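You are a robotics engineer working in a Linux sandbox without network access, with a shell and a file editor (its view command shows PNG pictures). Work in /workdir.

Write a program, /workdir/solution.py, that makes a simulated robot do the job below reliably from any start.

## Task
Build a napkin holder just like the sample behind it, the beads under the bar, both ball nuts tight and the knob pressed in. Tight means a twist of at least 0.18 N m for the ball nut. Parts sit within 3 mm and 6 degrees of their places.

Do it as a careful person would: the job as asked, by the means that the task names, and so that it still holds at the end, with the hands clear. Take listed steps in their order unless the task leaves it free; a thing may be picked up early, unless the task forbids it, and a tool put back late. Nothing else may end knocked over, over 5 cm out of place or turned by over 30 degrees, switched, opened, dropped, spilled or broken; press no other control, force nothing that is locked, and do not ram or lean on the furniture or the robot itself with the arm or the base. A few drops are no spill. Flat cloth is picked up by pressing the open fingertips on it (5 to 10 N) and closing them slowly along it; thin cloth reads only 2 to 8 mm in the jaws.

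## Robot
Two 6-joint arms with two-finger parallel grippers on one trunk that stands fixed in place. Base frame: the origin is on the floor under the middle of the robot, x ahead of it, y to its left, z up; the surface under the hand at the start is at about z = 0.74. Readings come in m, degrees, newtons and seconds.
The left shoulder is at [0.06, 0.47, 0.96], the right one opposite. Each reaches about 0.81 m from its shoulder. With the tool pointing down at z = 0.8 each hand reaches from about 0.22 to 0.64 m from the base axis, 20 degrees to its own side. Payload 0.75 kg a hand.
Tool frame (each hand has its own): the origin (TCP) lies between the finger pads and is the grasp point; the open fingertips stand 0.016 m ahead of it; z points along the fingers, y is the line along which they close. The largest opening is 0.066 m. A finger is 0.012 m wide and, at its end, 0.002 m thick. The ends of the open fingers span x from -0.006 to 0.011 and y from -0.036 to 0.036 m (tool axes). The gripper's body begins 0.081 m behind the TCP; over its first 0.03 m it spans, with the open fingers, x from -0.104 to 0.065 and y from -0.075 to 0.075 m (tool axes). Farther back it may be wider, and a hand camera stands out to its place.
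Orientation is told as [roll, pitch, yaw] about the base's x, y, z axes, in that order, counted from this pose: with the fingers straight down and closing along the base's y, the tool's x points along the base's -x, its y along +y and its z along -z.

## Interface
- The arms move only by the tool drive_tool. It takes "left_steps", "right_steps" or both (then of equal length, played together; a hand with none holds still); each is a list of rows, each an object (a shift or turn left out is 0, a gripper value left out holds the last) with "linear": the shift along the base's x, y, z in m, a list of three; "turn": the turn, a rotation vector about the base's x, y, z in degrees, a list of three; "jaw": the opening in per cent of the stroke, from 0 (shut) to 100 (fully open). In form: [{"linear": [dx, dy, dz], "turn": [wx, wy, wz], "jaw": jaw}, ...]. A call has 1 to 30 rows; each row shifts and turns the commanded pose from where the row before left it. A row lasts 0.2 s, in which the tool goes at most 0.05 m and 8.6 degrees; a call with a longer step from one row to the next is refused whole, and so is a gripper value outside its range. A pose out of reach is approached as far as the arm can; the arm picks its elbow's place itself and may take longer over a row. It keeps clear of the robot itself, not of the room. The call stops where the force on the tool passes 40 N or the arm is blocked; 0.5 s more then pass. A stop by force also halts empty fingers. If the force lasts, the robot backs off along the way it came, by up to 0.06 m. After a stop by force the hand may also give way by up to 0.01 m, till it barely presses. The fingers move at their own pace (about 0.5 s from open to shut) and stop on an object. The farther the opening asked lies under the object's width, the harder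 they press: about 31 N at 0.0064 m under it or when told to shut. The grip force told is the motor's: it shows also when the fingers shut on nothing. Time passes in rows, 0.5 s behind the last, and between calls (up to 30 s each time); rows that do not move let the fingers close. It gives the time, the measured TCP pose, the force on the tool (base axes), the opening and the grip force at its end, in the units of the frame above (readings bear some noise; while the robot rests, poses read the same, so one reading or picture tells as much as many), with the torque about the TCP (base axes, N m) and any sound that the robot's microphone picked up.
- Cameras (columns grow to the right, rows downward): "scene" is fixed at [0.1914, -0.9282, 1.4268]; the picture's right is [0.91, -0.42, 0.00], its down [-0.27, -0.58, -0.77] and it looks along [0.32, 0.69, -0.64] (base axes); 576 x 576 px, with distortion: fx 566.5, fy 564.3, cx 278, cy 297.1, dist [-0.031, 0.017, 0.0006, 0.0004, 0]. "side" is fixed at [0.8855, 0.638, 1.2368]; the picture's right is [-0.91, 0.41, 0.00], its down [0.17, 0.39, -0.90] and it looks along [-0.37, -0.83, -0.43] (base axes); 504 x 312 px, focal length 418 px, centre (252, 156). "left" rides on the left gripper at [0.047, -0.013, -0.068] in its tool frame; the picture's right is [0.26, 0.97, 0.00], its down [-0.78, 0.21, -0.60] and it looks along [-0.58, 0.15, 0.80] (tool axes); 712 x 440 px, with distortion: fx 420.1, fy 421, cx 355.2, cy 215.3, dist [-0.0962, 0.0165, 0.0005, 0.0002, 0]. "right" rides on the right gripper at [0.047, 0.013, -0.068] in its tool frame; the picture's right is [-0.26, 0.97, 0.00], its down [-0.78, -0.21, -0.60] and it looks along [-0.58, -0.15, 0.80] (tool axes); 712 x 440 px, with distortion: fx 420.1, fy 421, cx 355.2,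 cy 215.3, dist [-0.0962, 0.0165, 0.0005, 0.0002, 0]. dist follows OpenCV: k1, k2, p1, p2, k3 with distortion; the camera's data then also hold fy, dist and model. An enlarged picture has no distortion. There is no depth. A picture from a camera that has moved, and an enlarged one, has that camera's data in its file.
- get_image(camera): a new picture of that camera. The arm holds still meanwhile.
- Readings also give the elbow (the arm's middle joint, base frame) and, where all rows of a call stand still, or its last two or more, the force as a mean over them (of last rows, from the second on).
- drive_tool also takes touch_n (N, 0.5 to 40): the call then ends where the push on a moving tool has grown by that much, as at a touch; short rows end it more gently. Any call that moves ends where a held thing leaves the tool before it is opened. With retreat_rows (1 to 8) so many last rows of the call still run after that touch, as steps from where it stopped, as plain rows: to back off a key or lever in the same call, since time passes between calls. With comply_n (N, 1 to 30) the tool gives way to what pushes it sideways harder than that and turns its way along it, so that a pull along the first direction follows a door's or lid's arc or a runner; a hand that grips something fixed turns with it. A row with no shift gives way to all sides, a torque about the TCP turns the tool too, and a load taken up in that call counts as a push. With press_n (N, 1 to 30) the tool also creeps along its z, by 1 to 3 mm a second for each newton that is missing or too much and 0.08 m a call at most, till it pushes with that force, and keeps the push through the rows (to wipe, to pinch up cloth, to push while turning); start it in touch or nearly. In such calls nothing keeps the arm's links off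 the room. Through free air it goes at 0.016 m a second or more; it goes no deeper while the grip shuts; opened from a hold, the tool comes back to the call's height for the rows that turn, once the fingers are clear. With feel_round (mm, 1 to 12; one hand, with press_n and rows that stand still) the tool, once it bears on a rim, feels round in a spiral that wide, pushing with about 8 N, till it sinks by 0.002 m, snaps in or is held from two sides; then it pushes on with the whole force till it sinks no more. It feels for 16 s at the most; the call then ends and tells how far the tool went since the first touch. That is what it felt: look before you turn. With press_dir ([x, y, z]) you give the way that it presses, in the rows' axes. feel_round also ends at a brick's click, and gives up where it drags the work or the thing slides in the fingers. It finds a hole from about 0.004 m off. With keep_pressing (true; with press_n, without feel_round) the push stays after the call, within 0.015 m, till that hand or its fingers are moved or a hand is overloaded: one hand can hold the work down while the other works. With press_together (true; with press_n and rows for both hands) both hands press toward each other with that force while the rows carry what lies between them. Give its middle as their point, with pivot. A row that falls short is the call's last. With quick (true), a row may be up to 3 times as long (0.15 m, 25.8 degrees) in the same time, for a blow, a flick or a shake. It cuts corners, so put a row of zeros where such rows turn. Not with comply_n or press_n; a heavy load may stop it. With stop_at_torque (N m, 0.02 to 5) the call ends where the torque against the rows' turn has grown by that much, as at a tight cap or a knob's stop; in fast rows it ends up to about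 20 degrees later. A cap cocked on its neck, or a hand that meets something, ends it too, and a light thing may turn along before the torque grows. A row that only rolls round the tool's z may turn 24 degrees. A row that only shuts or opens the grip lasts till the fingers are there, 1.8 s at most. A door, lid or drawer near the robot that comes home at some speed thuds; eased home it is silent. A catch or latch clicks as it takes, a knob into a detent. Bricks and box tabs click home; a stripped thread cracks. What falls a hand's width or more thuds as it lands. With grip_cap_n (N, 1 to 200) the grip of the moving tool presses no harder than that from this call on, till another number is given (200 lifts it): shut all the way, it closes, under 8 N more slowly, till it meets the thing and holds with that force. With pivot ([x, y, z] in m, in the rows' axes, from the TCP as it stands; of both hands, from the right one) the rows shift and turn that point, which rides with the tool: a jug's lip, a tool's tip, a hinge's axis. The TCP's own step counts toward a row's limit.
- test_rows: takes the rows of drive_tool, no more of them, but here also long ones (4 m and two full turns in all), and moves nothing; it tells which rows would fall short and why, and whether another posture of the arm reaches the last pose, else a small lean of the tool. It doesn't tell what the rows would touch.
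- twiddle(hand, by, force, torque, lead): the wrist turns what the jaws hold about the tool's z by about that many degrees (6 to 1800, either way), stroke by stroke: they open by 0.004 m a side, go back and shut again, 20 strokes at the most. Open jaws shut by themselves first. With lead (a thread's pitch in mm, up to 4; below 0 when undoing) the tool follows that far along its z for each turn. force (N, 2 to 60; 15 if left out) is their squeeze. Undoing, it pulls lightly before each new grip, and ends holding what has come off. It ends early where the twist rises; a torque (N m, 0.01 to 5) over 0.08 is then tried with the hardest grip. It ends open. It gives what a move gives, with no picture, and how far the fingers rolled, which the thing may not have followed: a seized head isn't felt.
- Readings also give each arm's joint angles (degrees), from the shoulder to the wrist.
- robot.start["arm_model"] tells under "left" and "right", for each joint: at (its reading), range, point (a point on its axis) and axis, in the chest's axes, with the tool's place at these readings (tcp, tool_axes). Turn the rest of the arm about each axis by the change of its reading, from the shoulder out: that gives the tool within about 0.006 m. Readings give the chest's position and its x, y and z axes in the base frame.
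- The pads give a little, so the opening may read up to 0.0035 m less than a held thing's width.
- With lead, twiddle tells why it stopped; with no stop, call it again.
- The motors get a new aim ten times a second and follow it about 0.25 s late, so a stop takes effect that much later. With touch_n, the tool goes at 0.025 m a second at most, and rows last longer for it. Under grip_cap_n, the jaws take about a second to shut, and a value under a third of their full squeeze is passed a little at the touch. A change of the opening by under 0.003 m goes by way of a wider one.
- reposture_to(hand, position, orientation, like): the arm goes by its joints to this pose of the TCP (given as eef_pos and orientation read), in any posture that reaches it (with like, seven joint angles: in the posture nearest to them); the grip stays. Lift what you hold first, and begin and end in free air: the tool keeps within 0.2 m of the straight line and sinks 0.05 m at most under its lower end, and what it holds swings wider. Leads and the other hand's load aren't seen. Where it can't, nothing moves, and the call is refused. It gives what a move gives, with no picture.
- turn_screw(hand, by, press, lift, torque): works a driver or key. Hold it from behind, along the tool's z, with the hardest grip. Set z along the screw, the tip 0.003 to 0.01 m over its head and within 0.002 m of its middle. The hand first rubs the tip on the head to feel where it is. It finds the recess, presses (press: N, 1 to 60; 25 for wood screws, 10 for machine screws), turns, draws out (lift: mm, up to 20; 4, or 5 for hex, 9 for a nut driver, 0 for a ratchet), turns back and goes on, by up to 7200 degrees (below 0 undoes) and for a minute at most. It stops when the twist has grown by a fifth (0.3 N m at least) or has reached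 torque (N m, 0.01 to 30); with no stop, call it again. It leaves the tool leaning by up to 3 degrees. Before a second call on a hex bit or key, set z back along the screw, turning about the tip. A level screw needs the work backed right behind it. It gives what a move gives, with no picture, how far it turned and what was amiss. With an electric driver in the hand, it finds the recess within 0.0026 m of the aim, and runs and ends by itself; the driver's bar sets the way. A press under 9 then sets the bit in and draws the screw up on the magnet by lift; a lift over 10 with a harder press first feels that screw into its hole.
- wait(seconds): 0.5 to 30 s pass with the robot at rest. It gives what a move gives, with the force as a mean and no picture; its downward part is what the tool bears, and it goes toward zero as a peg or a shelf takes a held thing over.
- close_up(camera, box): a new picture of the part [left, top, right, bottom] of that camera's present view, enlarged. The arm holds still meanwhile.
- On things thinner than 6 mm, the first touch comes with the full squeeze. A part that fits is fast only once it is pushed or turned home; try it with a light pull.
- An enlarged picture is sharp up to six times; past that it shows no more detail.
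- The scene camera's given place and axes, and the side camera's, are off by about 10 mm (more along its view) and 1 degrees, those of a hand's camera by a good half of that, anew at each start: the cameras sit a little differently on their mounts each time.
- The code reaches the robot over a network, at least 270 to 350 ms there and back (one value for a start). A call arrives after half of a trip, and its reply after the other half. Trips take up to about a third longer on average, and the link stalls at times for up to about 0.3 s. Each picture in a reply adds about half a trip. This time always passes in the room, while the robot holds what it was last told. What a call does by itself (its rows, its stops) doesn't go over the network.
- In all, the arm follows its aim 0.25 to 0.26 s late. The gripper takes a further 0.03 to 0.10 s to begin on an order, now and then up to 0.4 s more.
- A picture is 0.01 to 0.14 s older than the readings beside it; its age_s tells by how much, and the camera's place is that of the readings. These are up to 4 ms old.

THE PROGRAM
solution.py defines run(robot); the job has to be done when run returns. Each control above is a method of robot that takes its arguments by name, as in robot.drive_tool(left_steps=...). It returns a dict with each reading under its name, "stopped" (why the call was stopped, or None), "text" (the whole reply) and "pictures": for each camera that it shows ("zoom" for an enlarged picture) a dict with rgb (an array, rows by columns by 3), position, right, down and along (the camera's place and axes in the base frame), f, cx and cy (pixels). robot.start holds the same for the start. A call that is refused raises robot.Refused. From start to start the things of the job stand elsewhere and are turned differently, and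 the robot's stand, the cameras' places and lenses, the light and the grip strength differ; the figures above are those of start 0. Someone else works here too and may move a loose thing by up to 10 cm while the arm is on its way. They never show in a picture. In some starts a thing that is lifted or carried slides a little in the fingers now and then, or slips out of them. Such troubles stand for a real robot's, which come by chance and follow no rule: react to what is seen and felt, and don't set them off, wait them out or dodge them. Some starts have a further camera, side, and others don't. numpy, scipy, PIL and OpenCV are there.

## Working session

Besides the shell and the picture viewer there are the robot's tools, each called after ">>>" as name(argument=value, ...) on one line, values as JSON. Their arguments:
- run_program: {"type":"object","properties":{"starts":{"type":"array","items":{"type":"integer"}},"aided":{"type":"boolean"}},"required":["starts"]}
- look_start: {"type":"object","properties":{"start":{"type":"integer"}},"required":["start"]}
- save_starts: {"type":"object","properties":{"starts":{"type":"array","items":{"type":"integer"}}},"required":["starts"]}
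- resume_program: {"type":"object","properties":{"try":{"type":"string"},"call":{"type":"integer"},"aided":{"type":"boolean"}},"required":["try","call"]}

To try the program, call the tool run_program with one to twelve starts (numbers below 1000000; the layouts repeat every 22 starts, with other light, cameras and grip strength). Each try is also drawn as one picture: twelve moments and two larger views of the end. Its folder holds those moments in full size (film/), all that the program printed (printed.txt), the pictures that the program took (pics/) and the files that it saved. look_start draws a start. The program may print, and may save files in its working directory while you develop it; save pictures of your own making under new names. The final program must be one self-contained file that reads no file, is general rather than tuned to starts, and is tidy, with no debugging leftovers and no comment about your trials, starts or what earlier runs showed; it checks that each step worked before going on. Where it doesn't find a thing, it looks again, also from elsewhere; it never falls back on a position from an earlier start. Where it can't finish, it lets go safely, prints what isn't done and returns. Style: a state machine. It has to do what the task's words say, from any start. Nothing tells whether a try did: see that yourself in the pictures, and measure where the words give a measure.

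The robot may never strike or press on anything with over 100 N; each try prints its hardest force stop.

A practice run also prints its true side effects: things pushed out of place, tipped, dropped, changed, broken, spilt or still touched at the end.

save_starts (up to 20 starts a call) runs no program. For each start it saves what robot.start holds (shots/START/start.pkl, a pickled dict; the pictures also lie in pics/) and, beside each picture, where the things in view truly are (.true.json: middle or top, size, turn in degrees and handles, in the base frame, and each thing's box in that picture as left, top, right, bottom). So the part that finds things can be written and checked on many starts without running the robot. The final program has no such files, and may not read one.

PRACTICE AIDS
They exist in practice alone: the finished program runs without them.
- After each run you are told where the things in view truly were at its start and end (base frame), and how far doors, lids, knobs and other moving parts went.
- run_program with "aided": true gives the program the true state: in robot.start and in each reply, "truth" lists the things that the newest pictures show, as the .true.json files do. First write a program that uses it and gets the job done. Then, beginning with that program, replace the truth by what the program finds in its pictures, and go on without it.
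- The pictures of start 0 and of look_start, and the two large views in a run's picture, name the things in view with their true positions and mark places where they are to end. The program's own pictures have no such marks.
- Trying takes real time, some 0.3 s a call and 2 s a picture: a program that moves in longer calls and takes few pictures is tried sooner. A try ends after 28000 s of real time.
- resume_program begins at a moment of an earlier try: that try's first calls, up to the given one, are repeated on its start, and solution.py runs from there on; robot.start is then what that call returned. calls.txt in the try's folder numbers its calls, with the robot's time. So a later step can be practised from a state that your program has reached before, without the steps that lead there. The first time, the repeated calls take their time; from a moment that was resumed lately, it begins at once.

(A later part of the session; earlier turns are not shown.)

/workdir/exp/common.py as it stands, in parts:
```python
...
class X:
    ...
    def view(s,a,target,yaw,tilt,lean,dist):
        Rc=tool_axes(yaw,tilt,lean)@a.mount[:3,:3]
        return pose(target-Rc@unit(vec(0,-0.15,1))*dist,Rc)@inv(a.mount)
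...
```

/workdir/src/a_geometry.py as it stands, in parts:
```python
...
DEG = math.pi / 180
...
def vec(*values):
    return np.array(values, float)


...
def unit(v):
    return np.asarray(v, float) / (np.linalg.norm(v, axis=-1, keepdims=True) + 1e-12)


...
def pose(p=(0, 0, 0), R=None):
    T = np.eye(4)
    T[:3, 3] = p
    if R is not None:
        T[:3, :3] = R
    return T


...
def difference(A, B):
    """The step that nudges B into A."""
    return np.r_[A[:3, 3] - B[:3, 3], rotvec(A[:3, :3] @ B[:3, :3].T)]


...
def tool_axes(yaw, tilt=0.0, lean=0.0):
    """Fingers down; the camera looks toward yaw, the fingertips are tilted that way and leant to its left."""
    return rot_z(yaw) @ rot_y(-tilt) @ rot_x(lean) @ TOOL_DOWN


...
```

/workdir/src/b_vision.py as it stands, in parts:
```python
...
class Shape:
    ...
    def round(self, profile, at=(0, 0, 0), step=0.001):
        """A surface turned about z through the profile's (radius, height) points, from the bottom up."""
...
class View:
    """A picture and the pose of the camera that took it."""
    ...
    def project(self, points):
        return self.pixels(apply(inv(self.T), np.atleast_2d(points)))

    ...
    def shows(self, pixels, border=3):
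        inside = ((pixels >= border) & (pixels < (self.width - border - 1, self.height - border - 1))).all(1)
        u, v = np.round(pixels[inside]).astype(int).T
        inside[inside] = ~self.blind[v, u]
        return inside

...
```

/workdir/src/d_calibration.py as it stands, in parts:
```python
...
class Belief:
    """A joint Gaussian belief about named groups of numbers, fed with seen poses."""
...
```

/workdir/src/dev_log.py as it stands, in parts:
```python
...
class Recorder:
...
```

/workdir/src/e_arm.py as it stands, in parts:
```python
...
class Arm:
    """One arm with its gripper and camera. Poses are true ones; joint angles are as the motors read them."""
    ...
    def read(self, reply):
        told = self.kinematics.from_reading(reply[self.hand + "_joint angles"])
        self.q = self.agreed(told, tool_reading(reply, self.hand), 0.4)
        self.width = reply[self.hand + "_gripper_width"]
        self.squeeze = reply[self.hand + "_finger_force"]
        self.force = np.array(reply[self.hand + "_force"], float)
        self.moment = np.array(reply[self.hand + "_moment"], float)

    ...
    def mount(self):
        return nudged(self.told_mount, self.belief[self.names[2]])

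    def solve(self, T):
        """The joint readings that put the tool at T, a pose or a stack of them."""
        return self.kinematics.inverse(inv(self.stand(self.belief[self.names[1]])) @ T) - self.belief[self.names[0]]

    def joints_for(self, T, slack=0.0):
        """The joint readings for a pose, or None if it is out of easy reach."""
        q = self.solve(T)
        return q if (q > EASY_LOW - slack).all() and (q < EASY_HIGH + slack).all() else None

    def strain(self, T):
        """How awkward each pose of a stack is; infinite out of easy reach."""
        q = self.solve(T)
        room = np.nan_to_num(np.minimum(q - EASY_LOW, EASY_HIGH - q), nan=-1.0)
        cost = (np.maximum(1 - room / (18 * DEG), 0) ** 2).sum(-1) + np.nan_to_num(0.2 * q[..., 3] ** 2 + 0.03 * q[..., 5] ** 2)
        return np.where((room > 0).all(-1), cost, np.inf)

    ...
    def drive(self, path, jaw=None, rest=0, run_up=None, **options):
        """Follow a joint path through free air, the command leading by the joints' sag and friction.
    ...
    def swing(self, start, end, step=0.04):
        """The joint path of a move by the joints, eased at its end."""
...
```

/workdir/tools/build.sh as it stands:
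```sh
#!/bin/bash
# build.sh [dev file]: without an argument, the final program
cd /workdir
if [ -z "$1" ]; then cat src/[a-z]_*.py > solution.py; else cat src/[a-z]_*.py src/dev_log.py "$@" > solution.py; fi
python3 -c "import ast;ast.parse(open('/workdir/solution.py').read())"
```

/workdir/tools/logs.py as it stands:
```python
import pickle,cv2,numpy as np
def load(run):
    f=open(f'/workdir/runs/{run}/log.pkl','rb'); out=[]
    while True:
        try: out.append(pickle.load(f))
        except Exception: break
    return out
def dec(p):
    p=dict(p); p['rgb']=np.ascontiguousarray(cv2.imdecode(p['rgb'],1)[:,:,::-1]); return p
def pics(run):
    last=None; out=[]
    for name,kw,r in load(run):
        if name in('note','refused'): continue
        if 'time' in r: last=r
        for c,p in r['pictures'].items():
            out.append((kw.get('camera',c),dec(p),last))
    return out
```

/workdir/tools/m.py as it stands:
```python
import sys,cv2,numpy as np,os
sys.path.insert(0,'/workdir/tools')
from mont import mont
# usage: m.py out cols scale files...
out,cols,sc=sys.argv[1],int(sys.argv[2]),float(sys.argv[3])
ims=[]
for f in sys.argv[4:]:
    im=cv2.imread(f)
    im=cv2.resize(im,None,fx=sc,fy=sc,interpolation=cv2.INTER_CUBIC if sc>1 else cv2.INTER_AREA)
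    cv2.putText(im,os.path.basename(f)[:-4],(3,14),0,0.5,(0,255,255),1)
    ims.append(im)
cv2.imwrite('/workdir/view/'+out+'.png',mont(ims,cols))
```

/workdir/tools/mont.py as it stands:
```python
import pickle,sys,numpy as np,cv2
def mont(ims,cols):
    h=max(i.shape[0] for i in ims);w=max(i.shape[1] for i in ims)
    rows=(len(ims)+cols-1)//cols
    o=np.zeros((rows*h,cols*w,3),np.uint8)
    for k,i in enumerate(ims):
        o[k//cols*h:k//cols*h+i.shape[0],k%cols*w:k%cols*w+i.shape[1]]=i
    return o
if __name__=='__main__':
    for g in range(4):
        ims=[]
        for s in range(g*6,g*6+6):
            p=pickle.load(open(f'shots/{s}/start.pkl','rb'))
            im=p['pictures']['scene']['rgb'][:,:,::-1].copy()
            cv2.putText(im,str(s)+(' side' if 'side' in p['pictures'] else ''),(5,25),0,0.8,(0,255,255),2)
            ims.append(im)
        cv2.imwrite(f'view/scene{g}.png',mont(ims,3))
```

View /workdir/view/p.png

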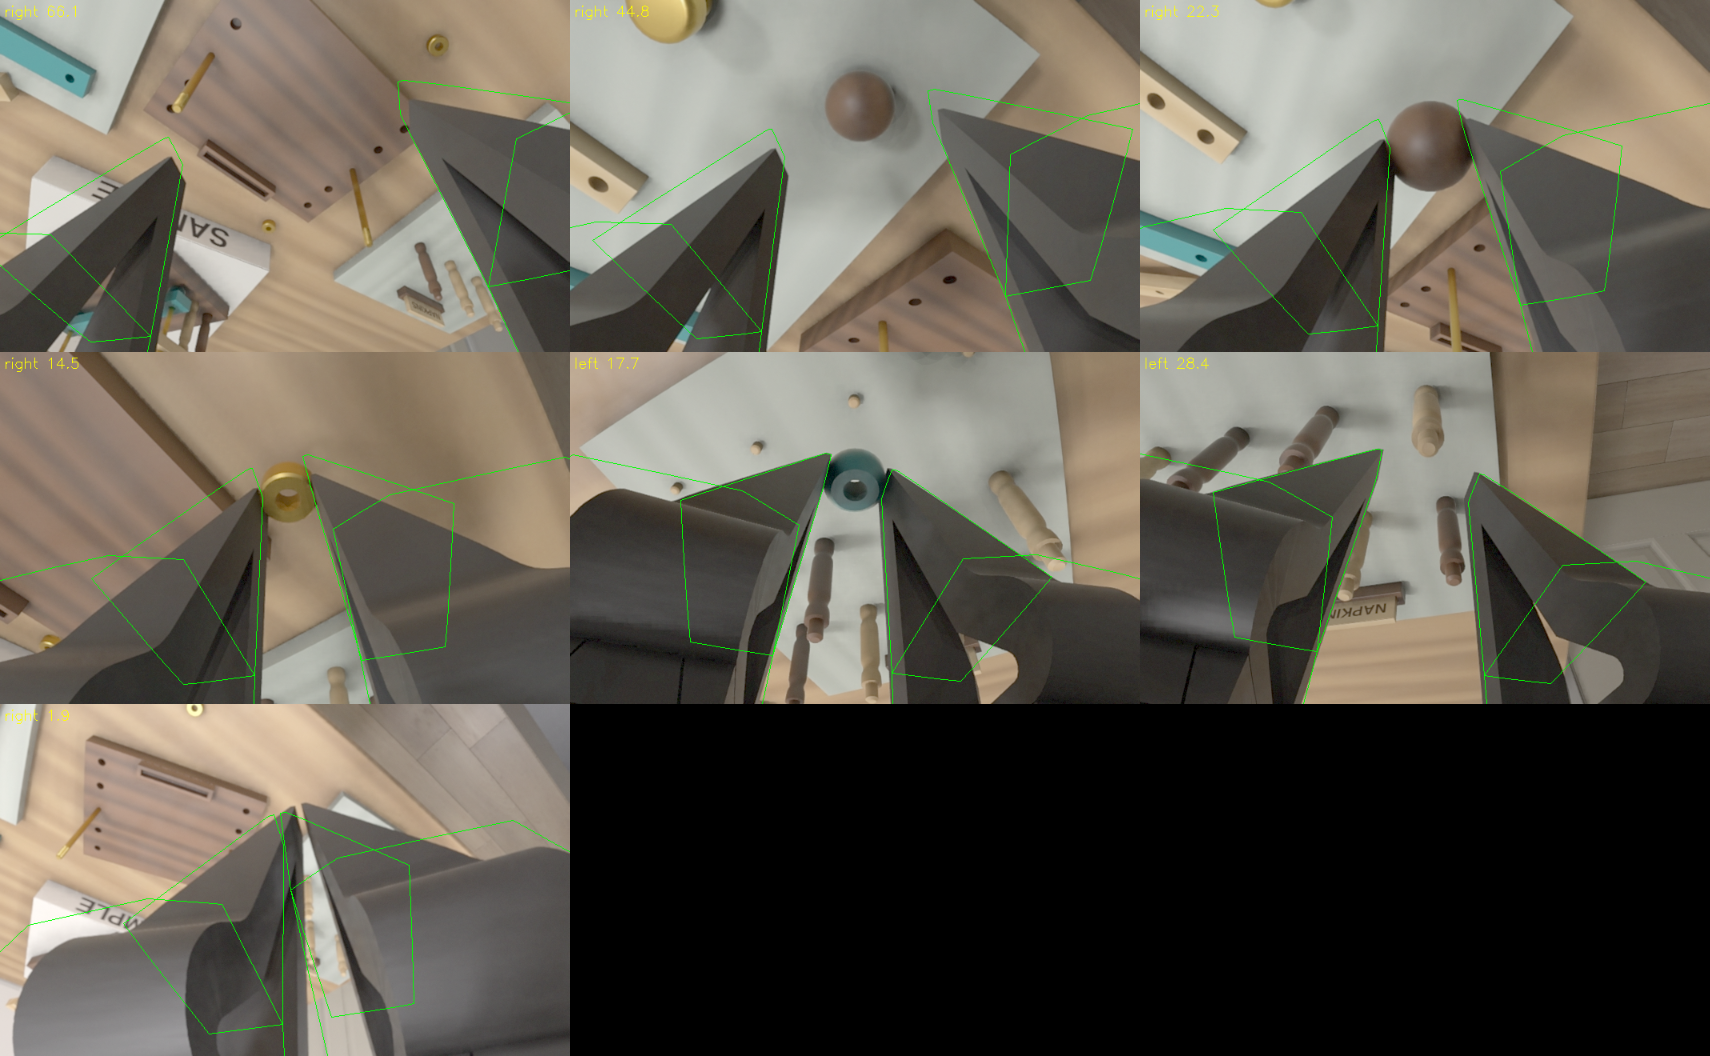

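```bash
cd /workdir; cat > exp/s1.py <<'E'
def viewpoint(arm, target, distance, turn, slope):
    radial = math.atan2(*(target - arm.shoulder)[1::-1])
    options = [(dy, sl) for dy in np.arange(-150, 151, 15) for sl in (0, 10, 20, 30, 40, 50)]
    ray = arm.mount[:3, :3] @ unit(vec(0, -0.2, 1))
    poses = []
    for dy, sl in options:
        R = tool_axes(radial + dy * DEG, (sl - 24) * DEG)
        poses.append(pose(target - R @ (ray * distance + arm.mount[:3, 3]), R))
    poses = np.array(poses)
    cost = arm.strain(poses) + [((dy - turn) / 40) ** 2 + ((sl - slope) / 15) ** 2 for dy, sl in options] + np.where(poses[:, 2, 3] < 0.93, np.inf, 0)
    return poses[cost.argmin()], options[cost.argmin()], cost.min()
VIEWS=[((.46,.05),.38,0,25),((.46,.05),.32,70,20),((.46,.05),.32,-60,30),((.33,.30),.33,90,10),((.60,.30),.35,30,30),((.58,.56),.35,-45,25),((.36,.56),.33,-90,15)]
def tiles(view):
    P=np.array([(x,y,.75) for x in np.arange(.23,.75,.02) for y in np.arange(-.70,.43,.02)]); U=view.project(P); U=U[view.shows(U)]
    boxes=[]; size=192; 
    C=np.array([(u,v) for u in range(0,view.width-size+1,8) for v in range(0,view.height-size+1,8)])
    inside=((U[None]>C[:,None]+np.where(C>0,12,0)[:,None])&(U[None]<C[:,None]+size-np.where(C<view.width-size,12,0)[:,None])).all(2)
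    left=np.ones(len(U),bool); weight=1/inside.sum(0).clip(1)**2
    while left.any():
        best=(inside[:,left]@weight[left]).argmax(); left&=~inside[best]; boxes.append([*C[best].tolist(),*(C[best]+size).tolist()])
    return boxes
def run(robot):
    robot=Recorder(robot); B=Belief(); L=Arm(robot,B,'left'); R=Arm(robot,B,'right'); out=open('out.txt','w')
    def go(a,T,jaw=None): 
        r=a.drive(a.swing(a.planned,a.joints_for(T,4*DEG)),jaw,rest=1); print(a.hand,r['stopped'],r['time'],difference(a.T,T).round(3),file=out)
    def park(a):
        k=np.sign(a.shoulder[1]); go(a,pose((.26,k*.57,1.05),tool_axes(k*1.6)))
    park(L); park(R)
    v=View(robot.get_image(camera='scene')['pictures']['scene'])
    for b in tiles(v): robot.close_up(camera='scene',box=b)
    for a in (R,L):
        k=np.sign(a.shoulder[1])
        for (x,y),d,turn,slope in VIEWS:
            T,o,c=viewpoint(a,vec(x,k*y,.75),d,-k*turn,slope); print(o,c,T[:3,3],file=out)
            go(a,T); robot.get_image(camera=a.hand)
        park(a)
E
tools/build.sh exp/s1.py; cd tools; python3 - <<'E'
from lib import *
import pickle
exec(open('/workdir/exp/s1.py').read())
for s in range(22):
  st=pickle.load(open(f'/workdir/shots/{s}/start.pkl','rb')); print(len(tiles(View(st['pictures']['scene']))),end=' ')
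  class Rb: start=st
  for h in('left','right'):
    a=Arm(Rb,Belief(),h); k=np.sign(a.shoulder[1])
    if s==0: print(a.solve(pose((.26,k*.57,1.05),tool_axes(k*1.6)))/DEG)
    for (x,y),d,turn,slope in VIEWS:
        T,o,c=viewpoint(a,vec(x,k*y,.75),d,-k*turn,slope)
        if c>3: print(s,h,x,y,c)
E
```

```text
12 [ 26.565 -25.689 116.92    0.     88.769 -65.108]
[-26.565 -25.671 116.907   0.     88.765  65.108]
9 8 9 9 9 9 9 8 9 10 9 8 10 10 9 8 8 7 8 11 10 
```

>>> run_program(starts=[3,11,12,13,14,15,16,17,18,19,20,21], aided=true)

```text
start 3: the program ran to its end; ended at 82 s after 42 calls; force stops 0; side effects: none; picture: runs/014_start3/film.png
truly, at the start (base frame, m): holder base middle [0.495, -0.128, 0.796], turned 0.0 degrees; teal bead middle [0.425, 0.211, 0.762], turned 100.0 degrees; teal bead middle [0.411, 0.139, 0.762], turned -91.0 degrees; teal weight bar middle [0.584, -0.45, 0.762], turned -98.0 degrees; name plate middle [0.625, 0.106, 0.774], turned -91.0 degrees; dark spindle middle [0.557, 0.192, 0.786], turned -91.0 degrees; dark spindle middle [0.553, 0.024, 0.786], turned -91.0 degrees; dark spindle middle [0.486, 0.137, 0.786], turned -91.0 degrees; dark spindle middle [0.484, 0.081, 0.786], turned -91.0 degrees; pale spindle middle [0.555, 0.136, 0.786], turned -91.0 degrees; pale spindle middle [0.554, 0.08, 0.786], turned -91.0 degrees; pale spindle middle [0.487, 0.193, 0.786], turned -91.0 degrees; pale spindle middle [0.483, 0.025, 0.786], turned -91.0 degrees; top rail middle [0.431, -0.357, 0.762], turned 82.0 degrees; top rail middle [0.325, -0.382, 0.746], turned 82.0 degrees; brass collar middle [0.552, -0.016, 0.748], turned -180.0 degrees
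truly, at the end (base frame, m): holder base middle [0.495, -0.128, 0.796], turned 0.0 degrees; teal bead middle [0.425, 0.211, 0.762], turned 100.0 degrees; teal bead middle [0.411, 0.139, 0.762], turned -91.0 degrees; teal weight bar middle [0.584, -0.45, 0.762], turned -98.0 degrees; name plate middle [0.625, 0.106, 0.774], turned -91.0 degrees; dark spindle middle [0.557, 0.192, 0.786], turned -91.0 degrees; dark spindle middle [0.553, 0.024, 0.786], turned -91.0 degrees; dark spindle middle [0.486, 0.137, 0.786], turned -91.0 degrees; dark spindle middle [0.484, 0.081, 0.786], turned -91.0 degrees; pale spindle middle [0.555, 0.136, 0.786], turned -91.0 degrees; pale spindle middle [0.554, 0.08, 0.786], turned -91.0 degrees; pale spindle middle [0.487, 0.193, 0.786], turned -91.0 degrees; pale spindle middle [0.483, 0.025, 0.786], turned -91.0 degrees; top rail middle [0.431, -0.357, 0.762], turned 82.0 degrees; top rail middle [0.325, -0.382, 0.746], turned 82.0 degrees; brass collar middle [0.552, -0.016, 0.748], turned -180.0 degrees

start 11: the program ran to its end; ended at 83 s after 42 calls; force stops 0; side effects: none; picture: runs/014_start11/film.png
truly, at the start (base frame, m): holder base middle [0.541, -0.062, 0.796], turned -173.0 degrees; teal bead middle [0.368, 0.289, 0.762], turned -89.0 degrees; teal bead middle [0.38, 0.243, 0.762], turned -40.0 degrees; teal weight bar middle [0.641, -0.41, 0.761], turned 160.0 degrees; name plate middle [0.585, 0.208, 0.774], turned -89.0 degrees; dark spindle middle [0.513, 0.291, 0.786], turned -89.0 degrees; dark spindle middle [0.516, 0.123, 0.786], turned -89.0 degrees; dark spindle middle [0.444, 0.234, 0.786], turned -89.0 degrees; dark spindle middle [0.445, 0.178, 0.786], turned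 -89.0 degrees; pale spindle middle [0.514, 0.235, 0.786], turned -89.0 degrees; pale spindle middle [0.515, 0.179, 0.786], turned -89.0 degrees; pale spindle middle [0.443, 0.29, 0.786], turned -89.0 degrees; pale spindle middle [0.446, 0.122, 0.786], turned -89.0 degrees; top rail middle [0.531, -0.335, 0.762], turned 81.0 degrees; top rail middle [0.37, -0.031, 0.746], turned 74.0 degrees; brass collar middle [0.357, 0.115, 0.76], turned 86.0 degrees
truly, at the end (base frame, m): holder base middle [0.541, -0.062, 0.796], turned -173.0 degrees; teal bead middle [0.368, 0.289, 0.762], turned -89.0 degrees; teal bead middle [0.38, 0.243, 0.762], turned -40.0 degrees; teal weight bar middle [0.641, -0.41, 0.761], turned 160.0 degrees; name plate middle [0.585, 0.208, 0.774], turned -89.0 degrees; dark spindle middle [0.513, 0.291, 0.786], turned -89.0 degrees; dark spindle middle [0.516, 0.123, 0.786], turned -89.0 degrees; dark spindle middle [0.444, 0.234, 0.786], turned -89.0 degrees; dark spindle middle [0.445, 0.178, 0.786], turned -89.0 degrees; pale spindle middle [0.514, 0.235, 0.786], turned -89.0 degrees; pale spindle middle [0.515, 0.179, 0.786], turned -89.0 degrees; pale spindle middle [0.443, 0.29, 0.786], turned -89.0 degrees; pale spindle middle [0.446, 0.122, 0.786], turned -89.0 degrees; top rail middle [0.531, -0.335, 0.762], turned 81.0 degrees; top rail middle [0.37, -0.031, 0.746], turned 74.0 degrees; brass collar middle [0.357, 0.115, 0.76], turned 86.0 degrees

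start 12: the program ran to its end; ended at 79 s after 41 calls; force stops 0; side effects: none; picture: runs/014_start12/film.png
truly, at the start (base frame, m): holder base middle [0.459, -0.047, 0.796], turned 80.0 degrees; teal bead middle [0.47, 0.294, 0.762], turned -92.0 degrees; teal bead middle [0.469, 0.238, 0.762], turned -92.0 degrees; teal weight bar middle [0.709, -0.337, 0.76], turned -9.0 degrees; name plate middle [0.683, 0.203, 0.774], turned -92.0 degrees; dark spindle middle [0.615, 0.289, 0.786], turned -92.0 degrees; dark spindle middle [0.61, 0.121, 0.786], turned -92.0 degrees; dark spindle middle [0.544, 0.236, 0.786], turned -92.0 degrees; dark spindle middle [0.542, 0.18, 0.786], turned -92.0 degrees; pale spindle middle [0.613, 0.233, 0.786], turned -92.0 degrees; pale spindle middle [0.612, 0.177, 0.786], turned -92.0 degrees; pale spindle middle [0.545, 0.292, 0.786], turned -92.0 degrees; pale spindle middle [0.54, 0.124, 0.786], turned -92.0 degrees; top rail middle [0.562, -0.468, 0.761], turned 91.0 degrees; top rail middle [0.498, -0.395, 0.762], turned 79.0 degrees; brass collar middle [0.599, 0.358, 0.744], turned -73.0 degrees
truly, at the end (base frame, m): holder base middle [0.459, -0.047, 0.796], turned 80.0 degrees; teal bead middle [0.47, 0.294, 0.762], turned -92.0 degrees; teal bead middle [0.469, 0.238, 0.762], turned -92.0 degrees; teal weight bar middle [0.709, -0.337, 0.76], turned -9.0 degrees; name plate middle [0.683, 0.203, 0.774], turned -92.0 degrees; dark spindle middle [0.615, 0.289, 0.786], turned -92.0 degrees; dark spindle middle [0.61, 0.121, 0.786], turned -92.0 degrees; dark spindle middle [0.544, 0.236, 0.786], turned -92.0 degrees; dark spindle middle [0.542, 0.18, 0.786], turned -92.0 degrees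; pale spindle middle [0.613, 0.233, 0.786], turned -92.0 degrees; pale spindle middle [0.612, 0.177, 0.786], turned -92.0 degrees; pale spindle middle [0.545, 0.292, 0.786], turned -92.0 degrees; pale spindle middle [0.54, 0.124, 0.786], turned -92.0 degrees; top rail middle [0.562, -0.468, 0.761], turned 91.0 degrees; top rail middle [0.498, -0.395, 0.762], turned 79.0 degrees; brass collar middle [0.599, 0.358, 0.744], turned -73.0 degrees

start 13: the program ran to its end; ended at 83 s after 43 calls; force stops 0; side effects: none; picture: runs/014_start13/film.png
truly, at the start (base frame, m): holder base middle [0.556, -0.032, 0.796], turned -174.0 degrees; teal bead middle [0.414, 0.318, 0.762], turned 101.0 degrees; teal bead middle [0.405, 0.247, 0.762], turned -95.0 degrees; teal weight bar middle [0.639, -0.322, 0.762], turned -32.0 degrees; name plate middle [0.617, 0.201, 0.774], turned -95.0 degrees; dark spindle middle [0.554, 0.291, 0.786], turned -95.0 degrees; dark spindle middle [0.54, 0.123, 0.786], turned -95.0 degrees; dark spindle middle [0.48, 0.241, 0.786], turned -95.0 degrees; dark spindle middle [0.475, 0.185, 0.786], turned -95.0 degrees; pale spindle middle [0.549, 0.235, 0.786], turned -95.0 degrees; pale spindle middle [0.545, 0.179, 0.786], turned -95.0 degrees; pale spindle middle [0.484, 0.296, 0.786], turned -95.0 degrees; pale spindle middle [0.47, 0.129, 0.786], turned -95.0 degrees; top rail middle [0.473, -0.241, 0.762], turned 91.0 degrees; top rail middle [0.432, -0.462, 0.762], turned -7.0 degrees; brass collar middle [0.325, 0.123, 0.744], turned 19.0 degrees
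truly, at the end (base frame, m): holder base middle [0.556, -0.032, 0.796], turned -174.0 degrees; teal bead middle [0.414, 0.318, 0.762], turned 101.0 degrees; teal bead middle [0.405, 0.247, 0.762], turned -95.0 degrees; teal weight bar middle [0.639, -0.322, 0.762], turned -32.0 degrees; name plate middle [0.617, 0.201, 0.774], turned -95.0 degrees; dark spindle middle [0.554, 0.291, 0.786], turned -95.0 degrees; dark spindle middle [0.54, 0.123, 0.786], turned -95.0 degrees; dark spindle middle [0.48, 0.241, 0.786], turned -95.0 degrees; dark spindle middle [0.475, 0.185, 0.786], turned -95.0 degrees; pale spindle middle [0.549, 0.235, 0.786], turned -95.0 degrees; pale spindle middle [0.545, 0.179, 0.786], turned -95.0 degrees; pale spindle middle [0.484, 0.296, 0.786], turned -95.0 degrees; pale spindle middle [0.47, 0.129, 0.786], turned -95.0 degrees; top rail middle [0.473, -0.241, 0.762], turned 91.0 degrees; top rail middle [0.432, -0.462, 0.762], turned -7.0 degrees; brass collar middle [0.325, 0.123, 0.744], turned 19.0 degrees

start 14: the program ran to its end; ended at 83 s after 43 calls; force stops 0; side effects: none; picture: runs/014_start14/film.png
truly, at the start (base frame, m): holder base middle [0.436, -0.099, 0.796], turned -82.0 degrees; teal bead middle [0.338, 0.274, 0.762], turned 70.0 degrees; teal bead middle [0.32, 0.186, 0.762], turned 31.0 degrees; teal weight bar middle [0.561, -0.427, 0.762], turned -94.0 degrees; name plate middle [0.536, 0.16, 0.774], turned -94.0 degrees; dark spindle middle [0.473, 0.25, 0.786], turned -94.0 degrees; dark spindle middle [0.46, 0.082, 0.786], turned -94.0 degrees; dark spindle middle [0.399, 0.199, 0.786], turned -94.0 degrees; dark spindle middle [0.395, 0.143, 0.786], turned -94.0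 degrees; pale spindle middle [0.469, 0.194, 0.786], turned -94.0 degrees; pale spindle middle [0.464, 0.138, 0.786], turned -94.0 degrees; pale spindle middle [0.403, 0.255, 0.786], turned -94.0 degrees; pale spindle middle [0.39, 0.087, 0.786], turned -94.0 degrees; top rail middle [0.414, -0.255, 0.746], turned -178.0 degrees; top rail middle [0.449, -0.477, 0.762], turned -77.0 degrees; brass collar middle [0.262, 0.011, 0.744], turned 126.0 degrees
truly, at the end (base frame, m): holder base middle [0.436, -0.099, 0.796], turned -82.0 degrees; teal bead middle [0.338, 0.274, 0.762], turned 70.0 degrees; teal bead middle [0.32, 0.186, 0.762], turned 31.0 degrees; teal weight bar middle [0.561, -0.427, 0.762], turned -94.0 degrees; name plate middle [0.536, 0.16, 0.774], turned -94.0 degrees; dark spindle middle [0.473, 0.25, 0.786], turned -94.0 degrees; dark spindle middle [0.46, 0.082, 0.786], turned -94.0 degrees; dark spindle middle [0.399, 0.199, 0.786], turned -94.0 degrees; dark spindle middle [0.395, 0.143, 0.786], turned -94.0 degrees; pale spindle middle [0.469, 0.194, 0.786], turned -94.0 degrees; pale spindle middle [0.464, 0.138, 0.786], turned -94.0 degrees; pale spindle middle [0.403, 0.255, 0.786], turned -94.0 degrees; pale spindle middle [0.39, 0.087, 0.786], turned -94.0 degrees; top rail middle [0.414, -0.255, 0.746], turned -178.0 degrees; top rail middle [0.449, -0.477, 0.762], turned -77.0 degrees; brass collar middle [0.262, 0.011, 0.744], turned 126.0 degrees

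start 15: the program ran to its end; ended at 84 s after 42 calls; force stops 0; side effects: none; picture: runs/014_start15/film.png
truly, at the start (base frame, m): holder base middle [0.402, -0.067, 0.796], turned -104.0 degrees; teal bead middle [0.359, 0.279, 0.762], turned -90.0 degrees; teal bead middle [0.359, 0.223, 0.762], turned -90.0 degrees; teal weight bar middle [0.525, -0.354, 0.762], turned -92.0 degrees; name plate middle [0.574, 0.195, 0.774], turned -90.0 degrees; dark spindle middle [0.504, 0.279, 0.786], turned -90.0 degrees; dark spindle middle [0.505, 0.111, 0.786], turned -90.0 degrees; dark spindle middle [0.434, 0.223, 0.786], turned -90.0 degrees; dark spindle middle [0.434, 0.167, 0.786], turned -90.0 degrees; pale spindle middle [0.504, 0.223, 0.786], turned -90.0 degrees; pale spindle middle [0.504, 0.167, 0.786], turned -90.0 degrees; pale spindle middle [0.434, 0.279, 0.786], turned -90.0 degrees; pale spindle middle [0.435, 0.111, 0.786], turned -90.0 degrees; top rail middle [0.464, -0.271, 0.762], turned 64.0 degrees; top rail middle [0.564, -0.368, 0.762], turned -93.0 degrees; brass collar middle [0.31, 0.255, 0.748], turned 90.0 degrees
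truly, at the end (base frame, m): holder base middle [0.402, -0.067, 0.796], turned -104.0 degrees; teal bead middle [0.359, 0.279, 0.762], turned -90.0 degrees; teal bead middle [0.359, 0.223, 0.762], turned -90.0 degrees; teal weight bar middle [0.525, -0.354, 0.762], turned -92.0 degrees; name plate middle [0.574, 0.195, 0.774], turned -90.0 degrees; dark spindle middle [0.504, 0.279, 0.786], turned -90.0 degrees; dark spindle middle [0.505, 0.111, 0.786], turned -90.0 degrees; dark spindle middle [0.434, 0.223, 0.786], turned -90.0 degrees; dark spindle middle [0.434, 0.167, 0.786], turned -90.0 degrees; pale spindle middle [0.504, 0.223, 0.786], turned -90.0 degrees; pale spindle middle [0.504, 0.167, 0.786], turned -90.0 degrees; pale spindle middle [0.434, 0.279, 0.786], turned -90.0 degrees; pale spindle middle [0.435, 0.111, 0.786], turned -90.0 degrees; top rail middle [0.464, -0.271, 0.762], turned 64.0 degrees; top rail middle [0.564, -0.368, 0.762], turned -93.0 degrees; brass collar middle [0.31, 0.255, 0.748], turned 90.0 degrees

start 16: the program ran to its end; ended at 80 s after 41 calls; force stops 0; side effects: none; picture: runs/014_start16/film.png
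truly, at the start (base frame, m): holder base middle [0.467, -0.163, 0.796], turned -77.0 degrees; teal bead middle [0.335, 0.235, 0.762], turned -88.0 degrees; teal bead middle [0.338, 0.179, 0.762], turned -88.0 degrees; teal weight bar middle [0.526, -0.413, 0.762], turned -88.0 degrees; name plate middle [0.554, 0.159, 0.774], turned -88.0 degrees; dark spindle middle [0.48, 0.24, 0.786], turned -88.0 degrees; dark spindle middle [0.487, 0.072, 0.786], turned -88.0 degrees; dark spindle middle [0.413, 0.182, 0.786], turned -88.0 degrees; dark spindle middle [0.415, 0.126, 0.786], turned -88.0 degrees; pale spindle middle [0.482, 0.184, 0.786], turned -88.0 degrees; pale spindle middle [0.485, 0.128, 0.786], turned -88.0 degrees; pale spindle middle [0.41, 0.238, 0.786], turned -88.0 degrees; pale spindle middle [0.417, 0.07, 0.786], turned -88.0 degrees; top rail middle [0.593, -0.372, 0.751], turned 94.0 degrees; top rail middle [0.319, -0.592, 0.746], turned -144.0 degrees; brass collar middle [0.398, 0.004, 0.744], turned 174.0 degrees
truly, at the end (base frame, m): holder base middle [0.467, -0.163, 0.796], turned -77.0 degrees; teal bead middle [0.335, 0.235, 0.762], turned -88.0 degrees; teal bead middle [0.338, 0.179, 0.762], turned -88.0 degrees; teal weight bar middle [0.526, -0.413, 0.762], turned -88.0 degrees; name plate middle [0.554, 0.159, 0.774], turned -88.0 degrees; dark spindle middle [0.48, 0.24, 0.786], turned -88.0 degrees; dark spindle middle [0.487, 0.072, 0.786], turned -88.0 degrees; dark spindle middle [0.413, 0.182, 0.786], turned -88.0 degrees; dark spindle middle [0.415, 0.126, 0.786], turned -88.0 degrees; pale spindle middle [0.482, 0.184, 0.786], turned -88.0 degrees; pale spindle middle [0.485, 0.128, 0.786], turned -88.0 degrees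; pale spindle middle [0.41, 0.238, 0.786], turned -88.0 degrees; pale spindle middle [0.417, 0.07, 0.786], turned -88.0 degrees; top rail middle [0.593, -0.372, 0.751], turned 94.0 degrees; top rail middle [0.319, -0.592, 0.746], turned -144.0 degrees; brass collar middle [0.398, 0.004, 0.744], turned 174.0 degrees

start 17: the program ran to its end; ended at 82 s after 41 calls; force stops 0; side effects: none; picture: runs/014_start17/film.png
truly, at the start (base frame, m): holder base middle [0.47, -0.078, 0.796], turned 8.0 degrees; teal bead middle [0.324, 0.223, 0.762], turned 121.0 degrees; teal bead middle [0.338, 0.182, 0.762], turned -87.0 degrees; teal weight bar middle [0.57, -0.409, 0.762], turned 101.0 degrees; name plate middle [0.554, 0.164, 0.774], turned -87.0 degrees; dark spindle middle [0.48, 0.245, 0.786], turned -87.0 degrees; dark spindle middle [0.488, 0.077, 0.786], turned -87.0 degrees; dark spindle middle [0.413, 0.185, 0.786], turned -87.0 degrees; dark spindle middle [0.416, 0.13, 0.786], turned -87.0 degrees; pale spindle middle [0.483, 0.189, 0.786], turned -87.0 degrees; pale spindle middle [0.485, 0.133, 0.786], turned -87.0 degrees; pale spindle middle [0.41, 0.241, 0.786], turned -87.0 degrees; pale spindle middle [0.418, 0.074, 0.786], turned -87.0 degrees; top rail middle [0.332, -0.222, 0.746], turned 163.0 degrees; top rail middle [0.427, -0.376, 0.762], turned 168.0 degrees; brass collar middle [0.278, 0.055, 0.744], turned -157.0 degrees
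truly, at the end (base frame, m): holder base middle [0.47, -0.078, 0.796], turned 8.0 degrees; teal bead middle [0.324, 0.223, 0.762], turned 121.0 degrees; teal bead middle [0.338, 0.182, 0.762], turned -87.0 degrees; teal weight bar middle [0.57, -0.409, 0.762], turned 101.0 degrees; name plate middle [0.554, 0.164, 0.774], turned -87.0 degrees; dark spindle middle [0.48, 0.245, 0.786], turned -87.0 degrees; dark spindle middle [0.488, 0.077, 0.786], turned -87.0 degrees; dark spindle middle [0.413, 0.185, 0.786], turned -87.0 degrees; dark spindle middle [0.416, 0.13, 0.786], turned -87.0 degrees; pale spindle middle [0.483, 0.189, 0.786], turned -87.0 degrees; pale spindle middle [0.485, 0.133, 0.786], turned -87.0 degrees; pale spindle middle [0.41, 0.241, 0.786], turned -87.0 degrees; pale spindle middle [0.418, 0.074, 0.786], turned -87.0 degrees; top rail middle [0.332, -0.222, 0.746], turned 163.0 degrees; top rail middle [0.427, -0.376, 0.762], turned 168.0 degrees; brass collar middle [0.278, 0.055, 0.744], turned -157.0 degrees

start 18: the program ran to its end; ended at 84 s after 40 calls; force stops 0; side effects: none; picture: runs/014_start18/film.png
truly, at the start (base frame, m): holder base middle [0.38, -0.099, 0.796], turned 5.0 degrees; teal bead middle [0.265, 0.253, 0.762], turned -78.0 degrees; teal bead middle [0.283, 0.194, 0.762], turned -90.0 degrees; teal weight bar middle [0.653, -0.444, 0.757], turned -78.0 degrees; name plate middle [0.497, 0.165, 0.774], turned -90.0 degrees; dark spindle middle [0.428, 0.249, 0.786], turned -90.0 degrees; dark spindle middle [0.427, 0.081, 0.786], turned -90.0 degrees; dark spindle middle [0.358, 0.194, 0.786], turned -90.0 degrees; dark spindle middle [0.357, 0.138, 0.786], turned -90.0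 degrees; pale spindle middle [0.428, 0.193, 0.786], turned -90.0 degrees; pale spindle middle [0.427, 0.137, 0.786], turned -90.0 degrees; pale spindle middle [0.358, 0.25, 0.786], turned -90.0 degrees; pale spindle middle [0.357, 0.082, 0.786], turned -90.0 degrees; top rail middle [0.541, -0.394, 0.762], turned 88.0 degrees; top rail middle [0.456, -0.428, 0.762], turned 63.0 degrees; brass collar middle [0.547, 0.258, 0.744], turned 145.0 degrees
truly, at the end (base frame, m): holder base middle [0.38, -0.099, 0.796], turned 5.0 degrees; teal bead middle [0.265, 0.253, 0.762], turned -78.0 degrees; teal bead middle [0.283, 0.194, 0.762], turned -90.0 degrees; teal weight bar middle [0.653, -0.444, 0.757], turned -78.0 degrees; name plate middle [0.497, 0.165, 0.774], turned -90.0 degrees; dark spindle middle [0.428, 0.249, 0.786], turned -90.0 degrees; dark spindle middle [0.427, 0.081, 0.786], turned -90.0 degrees; dark spindle middle [0.358, 0.194, 0.786], turned -90.0 degrees; dark spindle middle [0.357, 0.138, 0.786], turned -90.0 degrees; pale spindle middle [0.428, 0.193, 0.786], turned -90.0 degrees; pale spindle middle [0.427, 0.137, 0.786], turned -90.0 degrees; pale spindle middle [0.358, 0.25, 0.786], turned -90.0 degrees; pale spindle middle [0.357, 0.082, 0.786], turned -90.0 degrees; top rail middle [0.541, -0.394, 0.762], turned 88.0 degrees; top rail middle [0.456, -0.428, 0.762], turned 63.0 degrees; brass collar middle [0.547, 0.258, 0.744], turned 145.0 degrees

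start 19: the program ran to its end; ended at 82 s after 41 calls; force stops 0; side effects: none; picture: runs/014_start19/film.png
truly, at the start (base frame, m): holder base middle [0.525, -0.186, 0.796], turned 61.0 degrees; teal bead middle [0.378, 0.182, 0.762], turned -90.0 degrees; teal bead middle [0.388, 0.115, 0.762], turned -87.0 degrees; teal weight bar middle [0.571, -0.452, 0.762], turned -88.0 degrees; name plate middle [0.594, 0.099, 0.774], turned -90.0 degrees; dark spindle middle [0.523, 0.183, 0.786], turned -90.0 degrees; dark spindle middle [0.524, 0.015, 0.786], turned -90.0 degrees; dark spindle middle [0.453, 0.126, 0.786], turned -90.0 degrees; dark spindle middle [0.454, 0.07, 0.786], turned -90.0 degrees; pale spindle middle [0.523, 0.127, 0.786], turned -90.0 degrees; pale spindle middle [0.524, 0.071, 0.786], turned -90.0 degrees; pale spindle middle [0.453, 0.182, 0.786], turned -90.0 degrees; pale spindle middle [0.454, 0.014, 0.786], turned -90.0 degrees; top rail middle [0.487, -0.531, 0.762], turned -85.0 degrees; top rail middle [0.441, -0.456, 0.762], turned -88.0 degrees; brass collar middle [0.308, 0.016, 0.744], turned -74.0 degrees
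truly, at the end (base frame, m): holder base middle [0.525, -0.186, 0.796], turned 61.0 degrees; teal bead middle [0.378, 0.182, 0.762], turned -90.0 degrees; teal bead middle [0.388, 0.115, 0.762], turned -87.0 degrees; teal weight bar middle [0.571, -0.452, 0.762], turned -88.0 degrees; name plate middle [0.594, 0.099, 0.774], turned -90.0 degrees; dark spindle middle [0.523, 0.183, 0.786], turned -90.0 degrees; dark spindle middle [0.524, 0.015, 0.786], turned -90.0 degrees; dark spindle middle [0.453, 0.126, 0.786], turned -90.0 degrees; dark spindle middle [0.454, 0.07, 0.786], turned -90.0 degrees; pale spindle middle [0.523, 0.127, 0.786], turned -90.0 degrees; pale spindle middle [0.524, 0.071, 0.786], turned -90.0 degrees; pale spindle middle [0.453, 0.182, 0.786], turned -90.0 degrees; pale spindle middle [0.454, 0.014, 0.786], turned -90.0 degrees; top rail middle [0.487, -0.531, 0.762], turned -85.0 degrees; top rail middle [0.441, -0.456, 0.762], turned -88.0 degrees; brass collar middle [0.308, 0.016, 0.744], turned -74.0 degrees

start 20: the program ran to its end; ended at 80 s after 44 calls; force stops 0; side effects: none; picture: runs/014_start20/film.png
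truly, at the start (base frame, m): holder base middle [0.507, -0.21, 0.796], turned -85.0 degrees; teal bead middle [0.334, 0.161, 0.762], turned -91.0 degrees; teal bead middle [0.346, 0.115, 0.762], turned 59.0 degrees; teal weight bar middle [0.636, -0.497, 0.756], turned -134.0 degrees; name plate middle [0.548, 0.074, 0.774], turned -91.0 degrees; dark spindle middle [0.479, 0.159, 0.786], turned -91.0 degrees; dark spindle middle [0.477, -0.009, 0.786], turned -91.0 degrees; dark spindle middle [0.408, 0.104, 0.786], turned -91.0 degrees; dark spindle middle [0.408, 0.048, 0.786], turned -91.0 degrees; pale spindle middle [0.478, 0.103, 0.786], turned -91.0 degrees; pale spindle middle [0.478, 0.047, 0.786], turned -91.0 degrees; pale spindle middle [0.409, 0.16, 0.786], turned -91.0 degrees; pale spindle middle [0.407, -0.008, 0.786], turned -91.0 degrees; top rail middle [0.383, -0.293, 0.746], turned 87.0 degrees; top rail middle [0.367, -0.627, 0.751], turned 0.0 degrees; brass collar middle [0.624, 0.082, 0.744], turned 154.0 degrees
truly, at the end (base frame, m): holder base middle [0.507, -0.21, 0.796], turned -85.0 degrees; teal bead middle [0.334, 0.161, 0.762], turned -91.0 degrees; teal bead middle [0.346, 0.115, 0.762], turned 59.0 degrees; teal weight bar middle [0.636, -0.497, 0.756], turned -134.0 degrees; name plate middle [0.548, 0.074, 0.774], turned -91.0 degrees; dark spindle middle [0.479, 0.159, 0.786], turned -91.0 degrees; dark spindle middle [0.477, -0.009, 0.786], turned -91.0 degrees; dark spindle middle [0.408, 0.104, 0.786], turned -91.0 degrees; dark spindle middle [0.408, 0.048, 0.786], turned -91.0 degrees; pale spindle middle [0.478, 0.103, 0.786], turned -91.0 degrees; pale spindle middle [0.478, 0.047, 0.786], turned -91.0 degrees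; pale spindle middle [0.409, 0.16, 0.786], turned -91.0 degrees; pale spindle middle [0.407, -0.008, 0.786], turned -91.0 degrees; top rail middle [0.383, -0.293, 0.746], turned 87.0 degrees; top rail middle [0.367, -0.627, 0.751], turned 0.0 degrees; brass collar middle [0.624, 0.082, 0.744], turned 154.0 degrees

start 21: the program ran to its end; ended at 81 s after 43 calls; force stops 0; side effects: none; picture: runs/014_start21/film.png
truly, at the start (base frame, m): holder base middle [0.429, -0.132, 0.796], turned 9.0 degrees; teal bead middle [0.307, 0.201, 0.762], turned -89.0 degrees; teal bead middle [0.309, 0.145, 0.762], turned -89.0 degrees; teal weight bar middle [0.555, -0.436, 0.76], turned 146.0 degrees; name plate middle [0.524, 0.122, 0.774], turned -89.0 degrees; dark spindle middle [0.452, 0.204, 0.786], turned -89.0 degrees; dark spindle middle [0.456, 0.036, 0.786], turned -89.0 degrees; dark spindle middle [0.383, 0.147, 0.786], turned -89.0 degrees; dark spindle middle [0.385, 0.091, 0.786], turned -89.0 degrees; pale spindle middle [0.453, 0.148, 0.786], turned -89.0 degrees; pale spindle middle [0.455, 0.092, 0.786], turned -89.0 degrees; pale spindle middle [0.382, 0.203, 0.786], turned -89.0 degrees; pale spindle middle [0.386, 0.035, 0.786], turned -89.0 degrees; top rail middle [0.434, -0.43, 0.762], turned -87.0 degrees; top rail middle [0.393, -0.579, 0.758], turned 87.0 degrees; brass collar middle [0.294, -0.196, 0.744], turned 146.0 degrees
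truly, at the end (base frame, m): holder base middle [0.429, -0.132, 0.796], turned 9.0 degrees; teal bead middle [0.307, 0.201, 0.762], turned -89.0 degrees; teal bead middle [0.309, 0.145, 0.762], turned -89.0 degrees; teal weight bar middle [0.555, -0.436, 0.76], turned 146.0 degrees; name plate middle [0.524, 0.122, 0.774], turned -89.0 degrees; dark spindle middle [0.452, 0.204, 0.786], turned -89.0 degrees; dark spindle middle [0.456, 0.036, 0.786], turned -89.0 degrees; dark spindle middle [0.383, 0.147, 0.786], turned -89.0 degrees; dark spindle middle [0.385, 0.091, 0.786], turned -89.0 degrees; pale spindle middle [0.453, 0.148, 0.786], turned -89.0 degrees; pale spindle middle [0.455, 0.092, 0.786], turned -89.0 degrees; pale spindle middle [0.382, 0.203, 0.786], turned -89.0 degrees; pale spindle middle [0.386, 0.035, 0.786], turned -89.0 degrees; top rail middle [0.434, -0.43, 0.762], turned -87.0 degrees; top rail middle [0.393, -0.579, 0.758], turned 87.0 degrees; brass collar middle [0.294, -0.196, 0.744], turned 146.0 degrees
```

```bash
cd /workdir
python3 tools/m.py p 4 0.65 runs/014_start{15,20}/pics/*_zoom.png
```

```text
(no output)
```

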